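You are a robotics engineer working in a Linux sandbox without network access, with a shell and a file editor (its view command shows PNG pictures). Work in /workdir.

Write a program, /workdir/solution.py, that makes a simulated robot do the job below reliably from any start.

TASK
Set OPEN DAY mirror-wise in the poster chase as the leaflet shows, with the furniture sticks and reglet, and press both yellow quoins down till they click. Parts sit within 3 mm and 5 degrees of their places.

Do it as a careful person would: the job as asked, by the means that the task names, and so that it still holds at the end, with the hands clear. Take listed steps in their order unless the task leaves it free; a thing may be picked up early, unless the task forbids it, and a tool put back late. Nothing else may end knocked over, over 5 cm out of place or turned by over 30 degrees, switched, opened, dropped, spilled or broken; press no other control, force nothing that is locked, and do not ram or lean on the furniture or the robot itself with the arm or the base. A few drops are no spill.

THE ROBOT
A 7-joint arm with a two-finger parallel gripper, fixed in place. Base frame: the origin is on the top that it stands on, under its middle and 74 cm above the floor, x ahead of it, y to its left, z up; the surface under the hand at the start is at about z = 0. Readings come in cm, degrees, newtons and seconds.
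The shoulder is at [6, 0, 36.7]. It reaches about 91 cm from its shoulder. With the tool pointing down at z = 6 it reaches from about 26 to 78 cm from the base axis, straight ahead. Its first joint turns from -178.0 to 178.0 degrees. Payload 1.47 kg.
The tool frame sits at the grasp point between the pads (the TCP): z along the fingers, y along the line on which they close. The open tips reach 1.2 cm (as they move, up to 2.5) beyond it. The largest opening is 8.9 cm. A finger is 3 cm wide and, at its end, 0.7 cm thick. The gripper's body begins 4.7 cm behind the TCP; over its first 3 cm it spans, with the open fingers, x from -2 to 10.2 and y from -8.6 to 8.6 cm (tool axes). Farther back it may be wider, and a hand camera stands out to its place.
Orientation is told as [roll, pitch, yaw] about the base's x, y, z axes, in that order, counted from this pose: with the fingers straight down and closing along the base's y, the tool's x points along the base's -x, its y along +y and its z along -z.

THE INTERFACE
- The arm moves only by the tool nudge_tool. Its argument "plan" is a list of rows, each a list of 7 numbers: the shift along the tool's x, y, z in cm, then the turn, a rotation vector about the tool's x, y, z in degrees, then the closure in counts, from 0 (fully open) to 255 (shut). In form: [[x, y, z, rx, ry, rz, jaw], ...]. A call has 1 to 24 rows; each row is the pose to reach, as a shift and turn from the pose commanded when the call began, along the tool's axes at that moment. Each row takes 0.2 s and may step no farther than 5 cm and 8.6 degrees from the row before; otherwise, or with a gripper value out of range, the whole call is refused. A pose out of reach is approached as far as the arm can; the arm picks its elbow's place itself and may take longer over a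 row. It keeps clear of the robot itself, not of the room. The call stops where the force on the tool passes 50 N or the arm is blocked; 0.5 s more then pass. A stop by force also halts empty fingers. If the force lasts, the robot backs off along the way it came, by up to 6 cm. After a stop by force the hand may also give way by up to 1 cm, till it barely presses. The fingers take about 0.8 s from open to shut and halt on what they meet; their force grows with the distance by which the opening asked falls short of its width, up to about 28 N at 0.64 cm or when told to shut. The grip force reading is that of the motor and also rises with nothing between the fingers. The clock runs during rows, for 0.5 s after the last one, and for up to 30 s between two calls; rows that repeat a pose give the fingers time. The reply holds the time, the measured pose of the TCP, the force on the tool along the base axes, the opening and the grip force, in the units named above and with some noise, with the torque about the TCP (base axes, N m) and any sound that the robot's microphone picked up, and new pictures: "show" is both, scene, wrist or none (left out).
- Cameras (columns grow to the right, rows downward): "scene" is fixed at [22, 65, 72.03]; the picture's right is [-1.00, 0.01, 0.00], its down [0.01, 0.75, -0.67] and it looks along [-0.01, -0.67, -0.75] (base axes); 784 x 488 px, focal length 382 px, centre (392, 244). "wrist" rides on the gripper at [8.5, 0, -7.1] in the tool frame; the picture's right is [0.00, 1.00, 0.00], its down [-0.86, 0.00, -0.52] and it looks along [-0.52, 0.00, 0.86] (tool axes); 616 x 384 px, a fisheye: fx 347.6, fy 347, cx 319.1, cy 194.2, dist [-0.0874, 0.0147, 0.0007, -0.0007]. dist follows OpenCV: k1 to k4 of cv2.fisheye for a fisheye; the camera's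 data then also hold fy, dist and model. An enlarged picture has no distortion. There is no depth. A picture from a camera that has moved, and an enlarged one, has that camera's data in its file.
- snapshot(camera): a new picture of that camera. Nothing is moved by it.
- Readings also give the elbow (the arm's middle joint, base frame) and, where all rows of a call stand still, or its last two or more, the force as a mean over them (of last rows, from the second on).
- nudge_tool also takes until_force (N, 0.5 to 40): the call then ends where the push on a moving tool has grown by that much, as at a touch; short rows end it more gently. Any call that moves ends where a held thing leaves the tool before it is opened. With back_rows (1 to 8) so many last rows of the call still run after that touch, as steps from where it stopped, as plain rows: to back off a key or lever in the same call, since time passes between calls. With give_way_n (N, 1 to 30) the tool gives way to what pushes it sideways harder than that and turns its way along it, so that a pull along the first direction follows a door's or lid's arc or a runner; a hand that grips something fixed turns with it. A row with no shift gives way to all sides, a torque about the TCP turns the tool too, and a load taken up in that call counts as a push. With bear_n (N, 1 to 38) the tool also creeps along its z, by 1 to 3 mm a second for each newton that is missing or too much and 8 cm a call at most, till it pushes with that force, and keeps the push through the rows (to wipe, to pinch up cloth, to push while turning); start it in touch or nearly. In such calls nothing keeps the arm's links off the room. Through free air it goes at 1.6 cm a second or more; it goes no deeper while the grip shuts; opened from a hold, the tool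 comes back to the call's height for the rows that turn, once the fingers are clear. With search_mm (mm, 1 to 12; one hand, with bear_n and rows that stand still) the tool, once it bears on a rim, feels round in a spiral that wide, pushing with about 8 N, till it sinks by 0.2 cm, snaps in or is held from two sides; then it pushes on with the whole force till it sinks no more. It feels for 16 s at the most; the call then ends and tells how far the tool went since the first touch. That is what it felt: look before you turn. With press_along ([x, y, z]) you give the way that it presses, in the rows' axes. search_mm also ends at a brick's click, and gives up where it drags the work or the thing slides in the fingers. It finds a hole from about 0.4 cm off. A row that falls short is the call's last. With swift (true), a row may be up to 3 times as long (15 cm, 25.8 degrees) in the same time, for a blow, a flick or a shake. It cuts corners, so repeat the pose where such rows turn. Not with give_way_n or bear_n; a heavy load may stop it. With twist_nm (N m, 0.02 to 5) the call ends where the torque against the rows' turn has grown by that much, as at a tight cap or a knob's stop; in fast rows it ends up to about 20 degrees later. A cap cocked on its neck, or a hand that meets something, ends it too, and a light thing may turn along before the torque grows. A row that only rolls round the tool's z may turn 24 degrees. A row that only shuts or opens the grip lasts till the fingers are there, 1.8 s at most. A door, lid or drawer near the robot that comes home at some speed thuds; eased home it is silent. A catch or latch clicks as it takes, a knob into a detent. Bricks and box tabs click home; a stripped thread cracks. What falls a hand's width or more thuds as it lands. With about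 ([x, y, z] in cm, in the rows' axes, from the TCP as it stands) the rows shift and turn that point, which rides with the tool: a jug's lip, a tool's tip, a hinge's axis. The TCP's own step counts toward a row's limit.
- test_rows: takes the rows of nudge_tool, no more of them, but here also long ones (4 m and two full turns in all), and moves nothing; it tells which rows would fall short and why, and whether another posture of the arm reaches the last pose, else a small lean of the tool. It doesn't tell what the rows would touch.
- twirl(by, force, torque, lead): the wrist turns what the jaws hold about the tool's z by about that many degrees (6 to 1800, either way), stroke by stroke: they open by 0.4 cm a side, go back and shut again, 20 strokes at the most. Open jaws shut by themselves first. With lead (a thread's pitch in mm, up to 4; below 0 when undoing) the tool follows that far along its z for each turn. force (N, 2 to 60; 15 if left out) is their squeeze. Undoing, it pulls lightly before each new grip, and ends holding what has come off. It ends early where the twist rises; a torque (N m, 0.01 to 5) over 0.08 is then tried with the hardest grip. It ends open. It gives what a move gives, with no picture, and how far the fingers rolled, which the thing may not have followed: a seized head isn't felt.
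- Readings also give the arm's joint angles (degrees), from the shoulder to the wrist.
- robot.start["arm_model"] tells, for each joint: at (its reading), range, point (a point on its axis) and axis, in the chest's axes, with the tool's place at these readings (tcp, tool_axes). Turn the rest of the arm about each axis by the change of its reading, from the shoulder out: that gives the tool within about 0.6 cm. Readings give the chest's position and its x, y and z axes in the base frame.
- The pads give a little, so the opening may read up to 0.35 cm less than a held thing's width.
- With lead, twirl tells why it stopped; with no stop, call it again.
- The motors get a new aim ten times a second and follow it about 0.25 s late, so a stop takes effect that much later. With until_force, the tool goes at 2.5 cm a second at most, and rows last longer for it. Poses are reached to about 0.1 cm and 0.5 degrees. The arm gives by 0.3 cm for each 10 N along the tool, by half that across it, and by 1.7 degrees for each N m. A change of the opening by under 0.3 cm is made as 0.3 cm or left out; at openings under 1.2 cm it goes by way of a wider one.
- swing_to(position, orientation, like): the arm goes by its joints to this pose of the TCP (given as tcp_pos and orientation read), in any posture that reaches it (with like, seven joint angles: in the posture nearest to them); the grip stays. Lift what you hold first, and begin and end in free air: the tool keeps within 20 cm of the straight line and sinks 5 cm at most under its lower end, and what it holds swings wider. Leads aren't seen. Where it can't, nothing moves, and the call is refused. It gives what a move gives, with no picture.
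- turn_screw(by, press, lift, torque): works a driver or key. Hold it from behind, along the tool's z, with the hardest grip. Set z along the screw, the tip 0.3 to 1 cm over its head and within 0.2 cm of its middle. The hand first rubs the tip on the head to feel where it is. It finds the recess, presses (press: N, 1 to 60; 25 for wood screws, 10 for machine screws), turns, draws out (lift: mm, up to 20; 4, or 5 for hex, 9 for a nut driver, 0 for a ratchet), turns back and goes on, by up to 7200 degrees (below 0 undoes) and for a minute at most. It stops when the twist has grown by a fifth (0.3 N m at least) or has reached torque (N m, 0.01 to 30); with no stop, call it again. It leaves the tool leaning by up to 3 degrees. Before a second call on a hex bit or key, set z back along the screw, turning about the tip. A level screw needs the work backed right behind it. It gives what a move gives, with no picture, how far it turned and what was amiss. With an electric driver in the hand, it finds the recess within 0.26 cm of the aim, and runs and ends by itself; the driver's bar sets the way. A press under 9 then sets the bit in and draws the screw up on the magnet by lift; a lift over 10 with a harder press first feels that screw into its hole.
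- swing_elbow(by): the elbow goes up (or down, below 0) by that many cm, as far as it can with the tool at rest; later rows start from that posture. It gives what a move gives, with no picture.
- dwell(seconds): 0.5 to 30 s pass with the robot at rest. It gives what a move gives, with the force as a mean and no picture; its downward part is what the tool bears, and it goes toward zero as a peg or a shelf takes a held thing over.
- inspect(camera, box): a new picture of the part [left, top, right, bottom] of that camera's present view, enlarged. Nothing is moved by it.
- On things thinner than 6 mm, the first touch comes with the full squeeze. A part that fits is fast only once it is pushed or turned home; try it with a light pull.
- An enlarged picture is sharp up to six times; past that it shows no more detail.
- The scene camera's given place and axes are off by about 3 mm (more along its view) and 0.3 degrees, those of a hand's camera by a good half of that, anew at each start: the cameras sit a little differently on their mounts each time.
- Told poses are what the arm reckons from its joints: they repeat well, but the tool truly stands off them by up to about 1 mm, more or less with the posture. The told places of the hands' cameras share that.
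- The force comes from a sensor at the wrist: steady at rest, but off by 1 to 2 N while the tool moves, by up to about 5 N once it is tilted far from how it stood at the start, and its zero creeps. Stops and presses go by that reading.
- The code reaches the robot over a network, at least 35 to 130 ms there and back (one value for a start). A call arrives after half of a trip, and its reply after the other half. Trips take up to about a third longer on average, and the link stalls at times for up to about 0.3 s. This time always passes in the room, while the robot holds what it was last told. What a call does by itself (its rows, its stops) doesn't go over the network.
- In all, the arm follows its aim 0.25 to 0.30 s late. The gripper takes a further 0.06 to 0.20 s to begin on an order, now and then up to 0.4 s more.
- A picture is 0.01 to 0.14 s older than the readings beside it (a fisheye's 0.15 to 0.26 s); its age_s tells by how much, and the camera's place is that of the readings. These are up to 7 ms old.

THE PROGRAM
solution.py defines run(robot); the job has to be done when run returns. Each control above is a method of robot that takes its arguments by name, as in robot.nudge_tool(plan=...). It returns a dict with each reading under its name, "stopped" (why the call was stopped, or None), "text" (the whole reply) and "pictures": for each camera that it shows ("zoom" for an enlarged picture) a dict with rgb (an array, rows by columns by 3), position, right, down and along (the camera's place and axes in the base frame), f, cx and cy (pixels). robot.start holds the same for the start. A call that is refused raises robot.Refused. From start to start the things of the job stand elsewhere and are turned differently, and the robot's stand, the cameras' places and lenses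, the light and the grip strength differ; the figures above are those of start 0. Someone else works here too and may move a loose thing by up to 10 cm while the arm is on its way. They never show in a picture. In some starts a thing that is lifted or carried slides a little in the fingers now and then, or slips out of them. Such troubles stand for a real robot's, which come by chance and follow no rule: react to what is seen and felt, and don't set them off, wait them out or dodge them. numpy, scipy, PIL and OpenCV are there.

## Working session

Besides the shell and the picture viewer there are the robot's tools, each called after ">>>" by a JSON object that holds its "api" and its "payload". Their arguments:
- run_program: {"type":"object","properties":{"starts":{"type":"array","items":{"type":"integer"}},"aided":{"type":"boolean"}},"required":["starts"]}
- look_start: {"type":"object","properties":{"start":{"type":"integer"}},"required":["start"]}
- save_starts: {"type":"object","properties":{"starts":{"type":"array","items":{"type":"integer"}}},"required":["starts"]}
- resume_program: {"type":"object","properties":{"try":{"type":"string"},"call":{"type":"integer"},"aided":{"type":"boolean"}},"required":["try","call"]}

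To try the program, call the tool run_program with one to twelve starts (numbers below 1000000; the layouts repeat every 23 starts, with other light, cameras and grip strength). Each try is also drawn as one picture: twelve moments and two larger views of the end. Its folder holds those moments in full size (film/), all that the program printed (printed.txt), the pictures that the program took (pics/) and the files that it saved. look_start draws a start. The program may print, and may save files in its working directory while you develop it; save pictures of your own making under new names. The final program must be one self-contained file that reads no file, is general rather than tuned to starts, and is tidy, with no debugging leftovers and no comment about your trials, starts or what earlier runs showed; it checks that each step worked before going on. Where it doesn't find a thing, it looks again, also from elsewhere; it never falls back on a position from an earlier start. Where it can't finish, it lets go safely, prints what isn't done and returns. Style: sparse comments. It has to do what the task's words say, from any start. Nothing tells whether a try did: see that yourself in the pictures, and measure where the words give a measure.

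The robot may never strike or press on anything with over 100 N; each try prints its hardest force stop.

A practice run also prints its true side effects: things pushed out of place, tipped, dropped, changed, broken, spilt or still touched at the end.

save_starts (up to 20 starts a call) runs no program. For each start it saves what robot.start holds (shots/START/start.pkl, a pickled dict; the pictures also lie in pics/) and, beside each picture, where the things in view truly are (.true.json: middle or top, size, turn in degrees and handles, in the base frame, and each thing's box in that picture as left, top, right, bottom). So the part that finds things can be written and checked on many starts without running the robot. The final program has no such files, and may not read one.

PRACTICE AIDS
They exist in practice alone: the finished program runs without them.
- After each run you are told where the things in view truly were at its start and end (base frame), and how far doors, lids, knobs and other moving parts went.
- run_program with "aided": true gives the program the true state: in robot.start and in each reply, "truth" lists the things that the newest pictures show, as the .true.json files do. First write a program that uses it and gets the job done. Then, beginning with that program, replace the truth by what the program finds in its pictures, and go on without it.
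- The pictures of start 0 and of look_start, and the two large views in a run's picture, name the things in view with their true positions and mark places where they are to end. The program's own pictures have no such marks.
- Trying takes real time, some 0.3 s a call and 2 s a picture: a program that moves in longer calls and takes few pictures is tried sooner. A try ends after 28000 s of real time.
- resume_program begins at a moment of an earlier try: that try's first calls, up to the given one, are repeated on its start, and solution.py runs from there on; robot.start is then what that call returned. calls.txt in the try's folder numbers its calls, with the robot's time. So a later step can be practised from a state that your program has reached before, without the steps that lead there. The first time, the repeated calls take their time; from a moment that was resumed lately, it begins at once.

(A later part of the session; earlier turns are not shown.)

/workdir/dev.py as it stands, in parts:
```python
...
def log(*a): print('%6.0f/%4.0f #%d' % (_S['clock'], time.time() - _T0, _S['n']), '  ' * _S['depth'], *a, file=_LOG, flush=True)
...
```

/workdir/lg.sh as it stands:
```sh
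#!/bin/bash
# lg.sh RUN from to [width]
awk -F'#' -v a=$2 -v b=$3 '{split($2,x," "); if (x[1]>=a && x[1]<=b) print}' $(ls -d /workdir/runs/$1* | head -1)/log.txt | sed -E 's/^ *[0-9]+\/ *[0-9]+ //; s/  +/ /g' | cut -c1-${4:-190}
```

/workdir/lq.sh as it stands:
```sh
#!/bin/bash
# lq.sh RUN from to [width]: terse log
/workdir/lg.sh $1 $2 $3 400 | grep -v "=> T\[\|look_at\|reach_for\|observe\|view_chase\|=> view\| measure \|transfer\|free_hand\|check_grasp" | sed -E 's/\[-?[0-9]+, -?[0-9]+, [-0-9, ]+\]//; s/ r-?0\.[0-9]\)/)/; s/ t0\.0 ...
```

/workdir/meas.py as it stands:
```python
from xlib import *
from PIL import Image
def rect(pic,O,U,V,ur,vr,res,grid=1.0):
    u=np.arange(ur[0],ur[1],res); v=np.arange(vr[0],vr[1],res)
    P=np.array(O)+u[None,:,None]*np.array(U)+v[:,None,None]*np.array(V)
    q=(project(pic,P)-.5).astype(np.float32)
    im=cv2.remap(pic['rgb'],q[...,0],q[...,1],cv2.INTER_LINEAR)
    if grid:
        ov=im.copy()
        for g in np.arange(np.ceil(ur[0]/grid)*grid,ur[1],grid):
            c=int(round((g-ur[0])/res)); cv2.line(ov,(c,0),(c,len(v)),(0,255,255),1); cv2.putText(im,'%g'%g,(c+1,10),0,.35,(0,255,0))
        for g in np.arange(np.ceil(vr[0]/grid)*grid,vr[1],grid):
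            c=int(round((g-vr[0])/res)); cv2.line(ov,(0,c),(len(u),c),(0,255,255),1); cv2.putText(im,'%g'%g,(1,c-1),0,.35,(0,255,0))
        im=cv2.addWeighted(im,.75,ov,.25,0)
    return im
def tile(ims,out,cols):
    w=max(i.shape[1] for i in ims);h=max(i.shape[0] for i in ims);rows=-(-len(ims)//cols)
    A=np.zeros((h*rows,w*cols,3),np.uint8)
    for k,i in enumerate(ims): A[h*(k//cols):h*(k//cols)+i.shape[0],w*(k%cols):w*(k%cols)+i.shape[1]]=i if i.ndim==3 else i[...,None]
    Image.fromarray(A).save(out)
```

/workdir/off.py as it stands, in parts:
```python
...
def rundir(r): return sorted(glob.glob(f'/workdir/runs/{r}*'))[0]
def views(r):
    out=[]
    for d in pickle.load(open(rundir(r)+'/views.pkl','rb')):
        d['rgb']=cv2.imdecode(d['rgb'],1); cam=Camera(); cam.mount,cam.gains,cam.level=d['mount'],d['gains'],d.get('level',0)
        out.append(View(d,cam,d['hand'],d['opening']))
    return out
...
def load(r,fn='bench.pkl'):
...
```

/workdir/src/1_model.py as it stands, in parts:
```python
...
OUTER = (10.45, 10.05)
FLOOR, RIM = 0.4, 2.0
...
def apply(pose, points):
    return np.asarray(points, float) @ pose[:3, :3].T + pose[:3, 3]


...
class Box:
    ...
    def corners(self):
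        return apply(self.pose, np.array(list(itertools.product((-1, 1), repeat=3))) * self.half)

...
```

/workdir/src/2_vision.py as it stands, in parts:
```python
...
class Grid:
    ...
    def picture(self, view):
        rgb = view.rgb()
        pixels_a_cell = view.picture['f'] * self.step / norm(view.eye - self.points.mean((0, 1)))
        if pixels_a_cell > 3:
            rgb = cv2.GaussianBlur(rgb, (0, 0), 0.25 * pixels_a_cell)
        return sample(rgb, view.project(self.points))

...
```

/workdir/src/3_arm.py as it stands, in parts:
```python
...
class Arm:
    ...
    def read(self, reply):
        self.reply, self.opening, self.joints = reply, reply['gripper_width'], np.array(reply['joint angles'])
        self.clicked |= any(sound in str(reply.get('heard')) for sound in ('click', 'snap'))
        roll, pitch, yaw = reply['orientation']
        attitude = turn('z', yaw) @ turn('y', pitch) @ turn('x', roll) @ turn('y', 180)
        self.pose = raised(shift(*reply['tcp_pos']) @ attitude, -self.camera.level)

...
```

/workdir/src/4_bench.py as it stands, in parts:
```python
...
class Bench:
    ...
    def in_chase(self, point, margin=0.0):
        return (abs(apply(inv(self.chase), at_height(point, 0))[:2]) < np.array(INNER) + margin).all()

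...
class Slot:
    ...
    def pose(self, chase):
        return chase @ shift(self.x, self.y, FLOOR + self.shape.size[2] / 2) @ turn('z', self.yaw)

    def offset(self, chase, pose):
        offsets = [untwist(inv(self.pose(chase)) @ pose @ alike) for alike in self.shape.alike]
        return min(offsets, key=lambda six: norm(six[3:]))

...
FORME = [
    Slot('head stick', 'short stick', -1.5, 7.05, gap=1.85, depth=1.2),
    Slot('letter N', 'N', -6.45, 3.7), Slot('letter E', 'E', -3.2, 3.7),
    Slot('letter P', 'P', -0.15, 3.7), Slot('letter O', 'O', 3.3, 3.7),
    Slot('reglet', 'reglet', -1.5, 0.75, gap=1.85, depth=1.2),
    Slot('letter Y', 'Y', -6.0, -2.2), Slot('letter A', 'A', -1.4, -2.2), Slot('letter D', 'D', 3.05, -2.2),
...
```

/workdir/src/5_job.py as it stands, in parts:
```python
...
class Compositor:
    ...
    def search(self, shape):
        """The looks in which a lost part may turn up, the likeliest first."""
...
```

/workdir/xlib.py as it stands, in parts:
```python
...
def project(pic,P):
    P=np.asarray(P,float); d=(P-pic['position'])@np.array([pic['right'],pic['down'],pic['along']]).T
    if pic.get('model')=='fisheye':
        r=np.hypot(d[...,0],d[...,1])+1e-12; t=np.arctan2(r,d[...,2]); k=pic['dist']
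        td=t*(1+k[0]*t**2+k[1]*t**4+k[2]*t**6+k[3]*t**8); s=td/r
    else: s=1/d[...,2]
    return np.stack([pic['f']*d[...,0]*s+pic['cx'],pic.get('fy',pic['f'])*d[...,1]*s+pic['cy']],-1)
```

>>> {"api": "run_program", "payload": {"starts": [2,5,17,55]}}

```text
start 2: the program ran to its end; ended at 916 s after 688 calls; force stops 0; side effects: none; picture: runs/030_start2/film.png
truly, at the start (base frame, cm): poster chase middle [39.4, -19.8, 1.0], turned 135.0 degrees; letter o block middle [56.4, -26.2, 1.2], turned -19.0 degrees; letter p block middle [56.0, -47.8, 1.2], turned 62.0 degrees; letter e block middle [74.5, -42.3, 1.2], turned 54.0 degrees; letter n block middle [52.8, -9.5, 1.2], turned -3.0 degrees; letter d block middle [23.9, -30.0, 1.2], turned -56.0 degrees; letter a block middle [42.8, -56.6, 1.2], turned -55.0 degrees; letter y block middle [41.1, -43.6, 1.2], turned -21.0 degrees; short furniture stick middle [20.0, 10.8, 0.8], turned -167.0 degrees; short furniture stick middle [25.0, -2.1, 0.8], turned 22.0 degrees; thin reglet middle [11.6, -18.2, 0.8], turned 118.0 degrees; long furniture stick middle [19.0, -11.6, 0.8], turned 129.0 degrees; long quoin middle [34.0, 6.3, 0.6], turned -169.0 degrees; short quoin middle [42.7, -4.1, 0.6], turned -146.0 degrees; letter b block middle [45.2, -36.8, 1.2], turned 139.0 degrees
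truly, at the end (base frame, cm): poster chase middle [39.4, -19.8, 1.0], turned 135.0 degrees; letter o block middle [34.4, -20.1, 1.6], turned -45.0 degrees; letter p block middle [36.9, -22.5, 1.6], turned 135.0 degrees; letter e block middle [39.1, -24.7, 1.6], turned 135.0 degrees; letter n block middle [41.4, -27.0, 1.6], turned -45.0 degrees; letter d block middle [38.8, -16.1, 1.6], turned 135.0 degrees; letter a block middle [42.0, -19.1, 1.6], turned 135.0 degrees; letter y block middle [45.3, -22.3, 1.6], turned 135.0 degrees; short furniture stick middle [35.5, -25.9, 1.2], turned -45.0 degrees; short furniture stick middle [44.1, -15.9, 1.2], turned -46.0 degrees; thin reglet middle [39.9, -21.4, 1.2], turned 135.0 degrees; long furniture stick middle [19.0, -11.6, 0.8], turned 129.0 degrees; long quoin middle [34.0, 6.3, 0.6], turned -169.0 degrees; short quoin middle [42.7, -4.1, 0.6], turned -146.0 degrees; letter b block middle [45.2, -36.8, 1.2], turned 139.0 degrees; leaflet middle [11.8, -40.6, 13.3], turned 140.0 degrees
truly, parts that move: proof press carriage slides from 0 (shut) to 600 (open) mm: 0 at the start, 0 to 0 on the way, 0 at the end
the arm finds no way; looking again
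a place on the table cannot be seen; looking again
the arm finds no way; looking again
a place on the table cannot be seen; looking again
the arm finds no way; looking again
a place on the table cannot be seen; looking again
FAKE DROP head stick #153
x; looking again
the N is not where it was; looking again
FAKE DROP letter N #208
x; looking again
FAKE DROP letter D #491
x; looking again
the letter D is not near its place; looking again
FAKE DROP foot stick #589
x; looking again
the fingers did not get hold of the short stick; looking again
there is no way to get at the short stick; looking again
there is no way to get at the short stick; looking again
there is no way to get at the short stick; looking again
there is no way to get at the short stick; looking again
there is no way to get at the short stick; looking again
there is no way to get at the short stick; looking again
there is no way to get at the short stick; looking again
there is no way to get at the short stick; looking again
not done: foot stick, side stick, long quoin, short quoin
too many troubles
done 9/13, clock 916, real 811, calls 688

start 5: the program ran to its end; ended at 1829 s after 1372 calls; force stops 0; side effects: none; picture: runs/030_start5/film.png
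truly, at the start (base frame, cm): poster chase middle [49.9, 5.5, 1.0], turned 0.0 degrees; letter o block middle [36.5, 24.2, 1.2], turned 142.0 degrees; letter p block middle [24.0, -2.3, 1.2], turned -94.0 degrees; letter e block middle [60.1, -10.3, 1.2], turned -96.0 degrees; letter n block middle [67.0, -1.4, 1.2], turned -69.0 degrees; letter d block middle [20.7, 21.9, 1.2], turned 149.0 degrees; letter a block middle [32.8, -5.1, 1.2], turned 42.0 degrees; letter y block middle [44.6, 27.0, 1.2], turned 30.0 degrees; short furniture stick middle [83.5, -10.7, 0.8], turned 164.0 degrees; short furniture stick middle [56.1, 21.4, 0.8], turned -156.0 degrees; thin reglet middle [68.9, 24.6, 0.8], turned 59.0 degrees; long furniture stick middle [71.0, 13.0, 0.8], turned 12.0 degrees; long quoin middle [69.5, -8.2, 0.6], turned -148.0 degrees; short quoin middle [83.5, 2.2, 0.6], turned -69.0 degrees; letter b block middle [32.0, 14.1, 1.2], turned 4.0 degrees; letter v block middle [15.6, -3.5, 1.2], turned 2.0 degrees
truly, at the end (base frame, cm): poster chase middle [49.8, 5.5, 1.0], turned 0.0 degrees; letter o block middle [53.1, 9.2, 1.6], turned -180.0 degrees; letter p block middle [49.7, 9.2, 1.6], turned 0.0 degrees; letter e block middle [46.6, 9.2, 1.6], turned 0.0 degrees; letter n block middle [43.4, 9.2, 1.6], turned 0.0 degrees; letter d block middle [52.9, 3.3, 1.6], turned 0.0 degrees; letter a block middle [48.4, 3.3, 1.6], turned 0.0 degrees; letter y block middle [43.8, 3.2, 1.6], turned 0.0 degrees; short furniture stick middle [48.3, -0.1, 1.2], turned 0.0 degrees; short furniture stick middle [48.3, 12.5, 1.2], turned -180.0 degrees; thin reglet middle [48.3, 6.2, 1.2], turned 0.0 degrees; long furniture stick middle [58.8, 5.6, 2.8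], turned 95.0 degrees; long quoin middle [48.4, -1.7, 1.5], turned -180.0 degrees; short quoin middle [56.3, 5.3, 1.0], turned -6.0 degrees; letter b block middle [32.0, 14.1, 1.2], turned 4.0 degrees; leaflet middle [51.6, 43.4, 13.3], turned -1.0 degrees
FAKE DROP letter Y #256
x; looking again
FAKE DROP letter D #339
x; looking again
FAKE DROP foot stick #402
x; looking again
the foot stick is not near its place; looking again
there is no way to get at the short stick; looking again
FAKE DROP long quoin #543
x; looking again
the long quoin met something on its way down; looking again
FAKE DROP short quoin #670
x; looking again
no loose short quoin is to be seen; looking again
no loose short quoin is to be seen; looking again
no loose short quoin is to be seen; looking again
no loose short quoin is to be seen; looking again
no loose short quoin is to be seen; looking again
no loose short quoin is to be seen; looking again
no loose short quoin is to be seen; looking again
no loose short quoin is to be seen; looking again
no loose short quoin is to be seen; looking again
not done: short quoin
too many troubles
done 12/13, clock 1829, real 1658, calls 1372

start 17: the program ran to its end; ended at 1101 s after 752 calls; force stops 0; side effects: none; picture: runs/030_start17/film.png
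truly, at the start (base frame, cm): poster chase middle [33.2, 31.8, 1.0], turned -135.0 degrees; letter o block middle [53.1, 53.1, 1.2], turned -108.0 degrees; letter p block middle [60.9, 44.3, 1.2], turned 156.0 degrees; letter e block middle [56.9, 64.7, 1.2], turned -60.0 degrees; letter n block middle [34.6, 57.1, 1.2], turned -60.0 degrees; letter d block middle [73.7, 39.3, 1.2], turned -173.0 degrees; letter a block middle [29.5, 49.4, 1.2], turned 59.0 degrees; letter y block middle [39.9, 52.2, 1.2], turned 144.0 degrees; short furniture stick middle [15.2, 31.6, 0.8], turned 132.0 degrees; short furniture stick middle [20.6, 40.2, 0.8], turned -140.0 degrees; thin reglet middle [16.8, 8.7, 0.8], turned -135.0 degrees; long furniture stick middle [44.3, 19.2, 0.8], turned -161.0 degrees; long quoin middle [30.0, 15.1, 0.6], turned -43.0 degrees; short quoin middle [7.4, 24.0, 0.6], turned -171.0 degrees; leaflet middle [59.3, 7.6, 13.3], turned -138.0 degrees; letter b block middle [51.0, 38.1, 1.2], turned -131.0 degrees
truly, at the end (base frame, cm): poster chase middle [33.2, 31.8, 1.0], turned -135.0 degrees; letter o block middle [33.5, 26.8, 1.6], turned -135.0 degrees; letter p block middle [35.9, 29.3, 1.6], turned -135.0 degrees; letter e block middle [38.1, 31.5, 1.6], turned -135.0 degrees; letter n block middle [40.4, 33.8, 1.6], turned -135.0 degrees; letter d block middle [29.5, 31.2, 1.6], turned -135.0 degrees; letter a block middle [32.6, 34.4, 1.6], turned -135.0 degrees; letter y block middle [35.9, 37.6, 1.6], turned -135.0 degrees; short furniture stick middle [30.3, 36.8, 1.2], turned 45.0 degrees; short furniture stick middle [39.2, 27.8, 1.2], turned -135.0 degrees; thin reglet middle [34.8, 32.4, 1.2], turned 45.0 degrees; long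 furniture stick middle [28.9, 27.5, 1.2], turned -45.0 degrees; long quoin middle [30.0, 15.1, 0.6], turned -43.0 degrees; short quoin middle [7.4, 24.0, 0.6], turned -171.0 degrees; letter b block middle [51.0, 38.1, 1.2], turned -131.0 degrees; leaflet middle [59.3, 7.6, 13.3], turned -138.0 degrees
truly, parts that move: proof press carriage slides from 0 (shut) to 600 (open) mm: 0 at the start, 0 to 0 on the way, 0 at the end; proof press roller turns from 0 (shut) to 360 (open) degrees: 0 at the start, 0 to 0 on the way, 0 at the end; proof press bearing slides from 0 (shut) to 8 (open) mm: -0 at the start, -0 to -0 on the way, -0 at the end
FAKE DROP head stick #57
x; looking again
FAKE DROP letter N #103
x; looking again
FAKE DROP letter E #204
x; looking again
stopped in row 4: the held thing left the tool; the commanded pose is now the measured one; looking again
FAKE DROP letter O #342
x; looking again
FAKE DROP reglet #446
x; looking again
FAKE DROP letter D #580
x; looking again
FAKE DROP foot stick #630
x; looking again
the fingertips did not find the short stick; looking again
FAKE DROP side stick #690
x; looking again
there is no way to get at the long stick; looking again
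there is no way to get at the long stick; looking again
there is no way to get at the long stick; looking again
there is no way to get at the long stick; looking again
there is no way to get at the long stick; looking again
there is no way to get at the long stick; looking again
there is no way to get at the long stick; looking again
there is no way to get at the long stick; looking again
there is no way to get at the long stick; looking again
not done: side stick, long quoin, short quoin
too many troubles
done 10/13, clock 1101, real 953, calls 752

start 55: the program ran to its end; ended at 780 s after 535 calls; force stops 0; side effects: none; picture: runs/030_start55/film.png
truly, at the start (base frame, cm): poster chase middle [49.0, 4.9, 1.0], turned 89.0 degrees; letter o block middle [42.4, 22.2, 1.2], turned 95.0 degrees; letter p block middle [65.1, -2.9, 1.2], turned -147.0 degrees; letter e block middle [72.7, 13.8, 1.2], turned 109.0 degrees; letter n block middle [74.9, 4.6, 1.2], turned 75.0 degrees; letter d block middle [85.5, 12.3, 1.2], turned 140.0 degrees; letter a block middle [68.9, 32.3, 1.2], turned 92.0 degrees; letter y block middle [49.2, 34.3, 1.2], turned 158.0 degrees; short furniture stick middle [26.5, 24.7, 0.8], turned 110.0 degrees; short furniture stick middle [34.2, 20.8, 0.8], turned -76.0 degrees; thin reglet middle [21.5, 13.6, 0.8], turned -174.0 degrees; long furniture stick middle [29.0, 2.9, 0.8], turned -101.0 degrees; long quoin middle [57.7, 21.1, 0.6], turned -86.0 degrees; short quoin middle [13.8, 29.0, 0.6], turned -61.0 degrees; letter b block middle [63.0, 10.9, 1.2], turned -176.0 degrees
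truly, at the end (base frame, cm): poster chase middle [49.0, 4.9, 1.0], turned 89.0 degrees; letter o block middle [45.3, 8.2, 1.6], turned 89.0 degrees; letter p block middle [45.3, 4.8, 1.6], turned 89.0 degrees; letter e block middle [45.3, 1.7, 1.6], turned 89.0 degrees; letter n block middle [45.2, -1.5, 1.6], turned 89.0 degrees; letter d block middle [51.3, 7.9, 1.6], turned 89.0 degrees; letter a block middle [51.2, 3.5, 1.6], turned 89.0 degrees; letter y block middle [51.2, -1.2, 1.6], turned 89.0 degrees; short furniture stick middle [54.7, 3.8, 1.2], turned 89.0 degrees; short furniture stick middle [41.9, 3.5, 1.2], turned -91.0 degrees; thin reglet middle [48.2, 3.4, 1.2], turned -91.0 degrees; long furniture stick middle [29.0, 2.9, 0.8], turned -101.0 degrees; long quoin middle [57.7, 21.1, 0.6], turned -86.0 degrees; short quoin middle [13.8, 29.0, 0.6], turned -61.0 degrees; leaflet middle [46.7, -18.2, 13.3], turned 179.0 degrees; letter b block middle [63.0, 10.9, 1.2], turned -176.0 degrees
truly, parts that move: proof press carriage slides from 0 (shut) to 600 (open) mm: 0 at the start, 0 to 0 on the way, 0 at the end; proof press roller turns from 0 (shut) to 360 (open) degrees: 0 at the start, 0 to 0 on the way, 0 at the end
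FAKE DROP head stick #59
x; looking again
FAKE DROP letter N #107
x; looking again
FAKE DROP letter O #238
x; looking again
FAKE DROP reglet #300
x; looking again
FAKE DROP letter A #378
x; looking again
FAKE DROP foot stick #473
x; looking again
there is no way to get at the short stick; looking again
there is no way to get at the short stick; looking again
there is no way to get at the short stick; looking again
there is no way to get at the short stick; looking again
there is no way to get at the short stick; looking again
there is no way to get at the short stick; looking again
there is no way to get at the short stick; looking again
there is no way to get at the short stick; looking again
there is no way to get at the short stick; looking again
not done: foot stick, side stick, long quoin, short quoin
too many troubles
done 9/13, clock 780, real 689, calls 535
```

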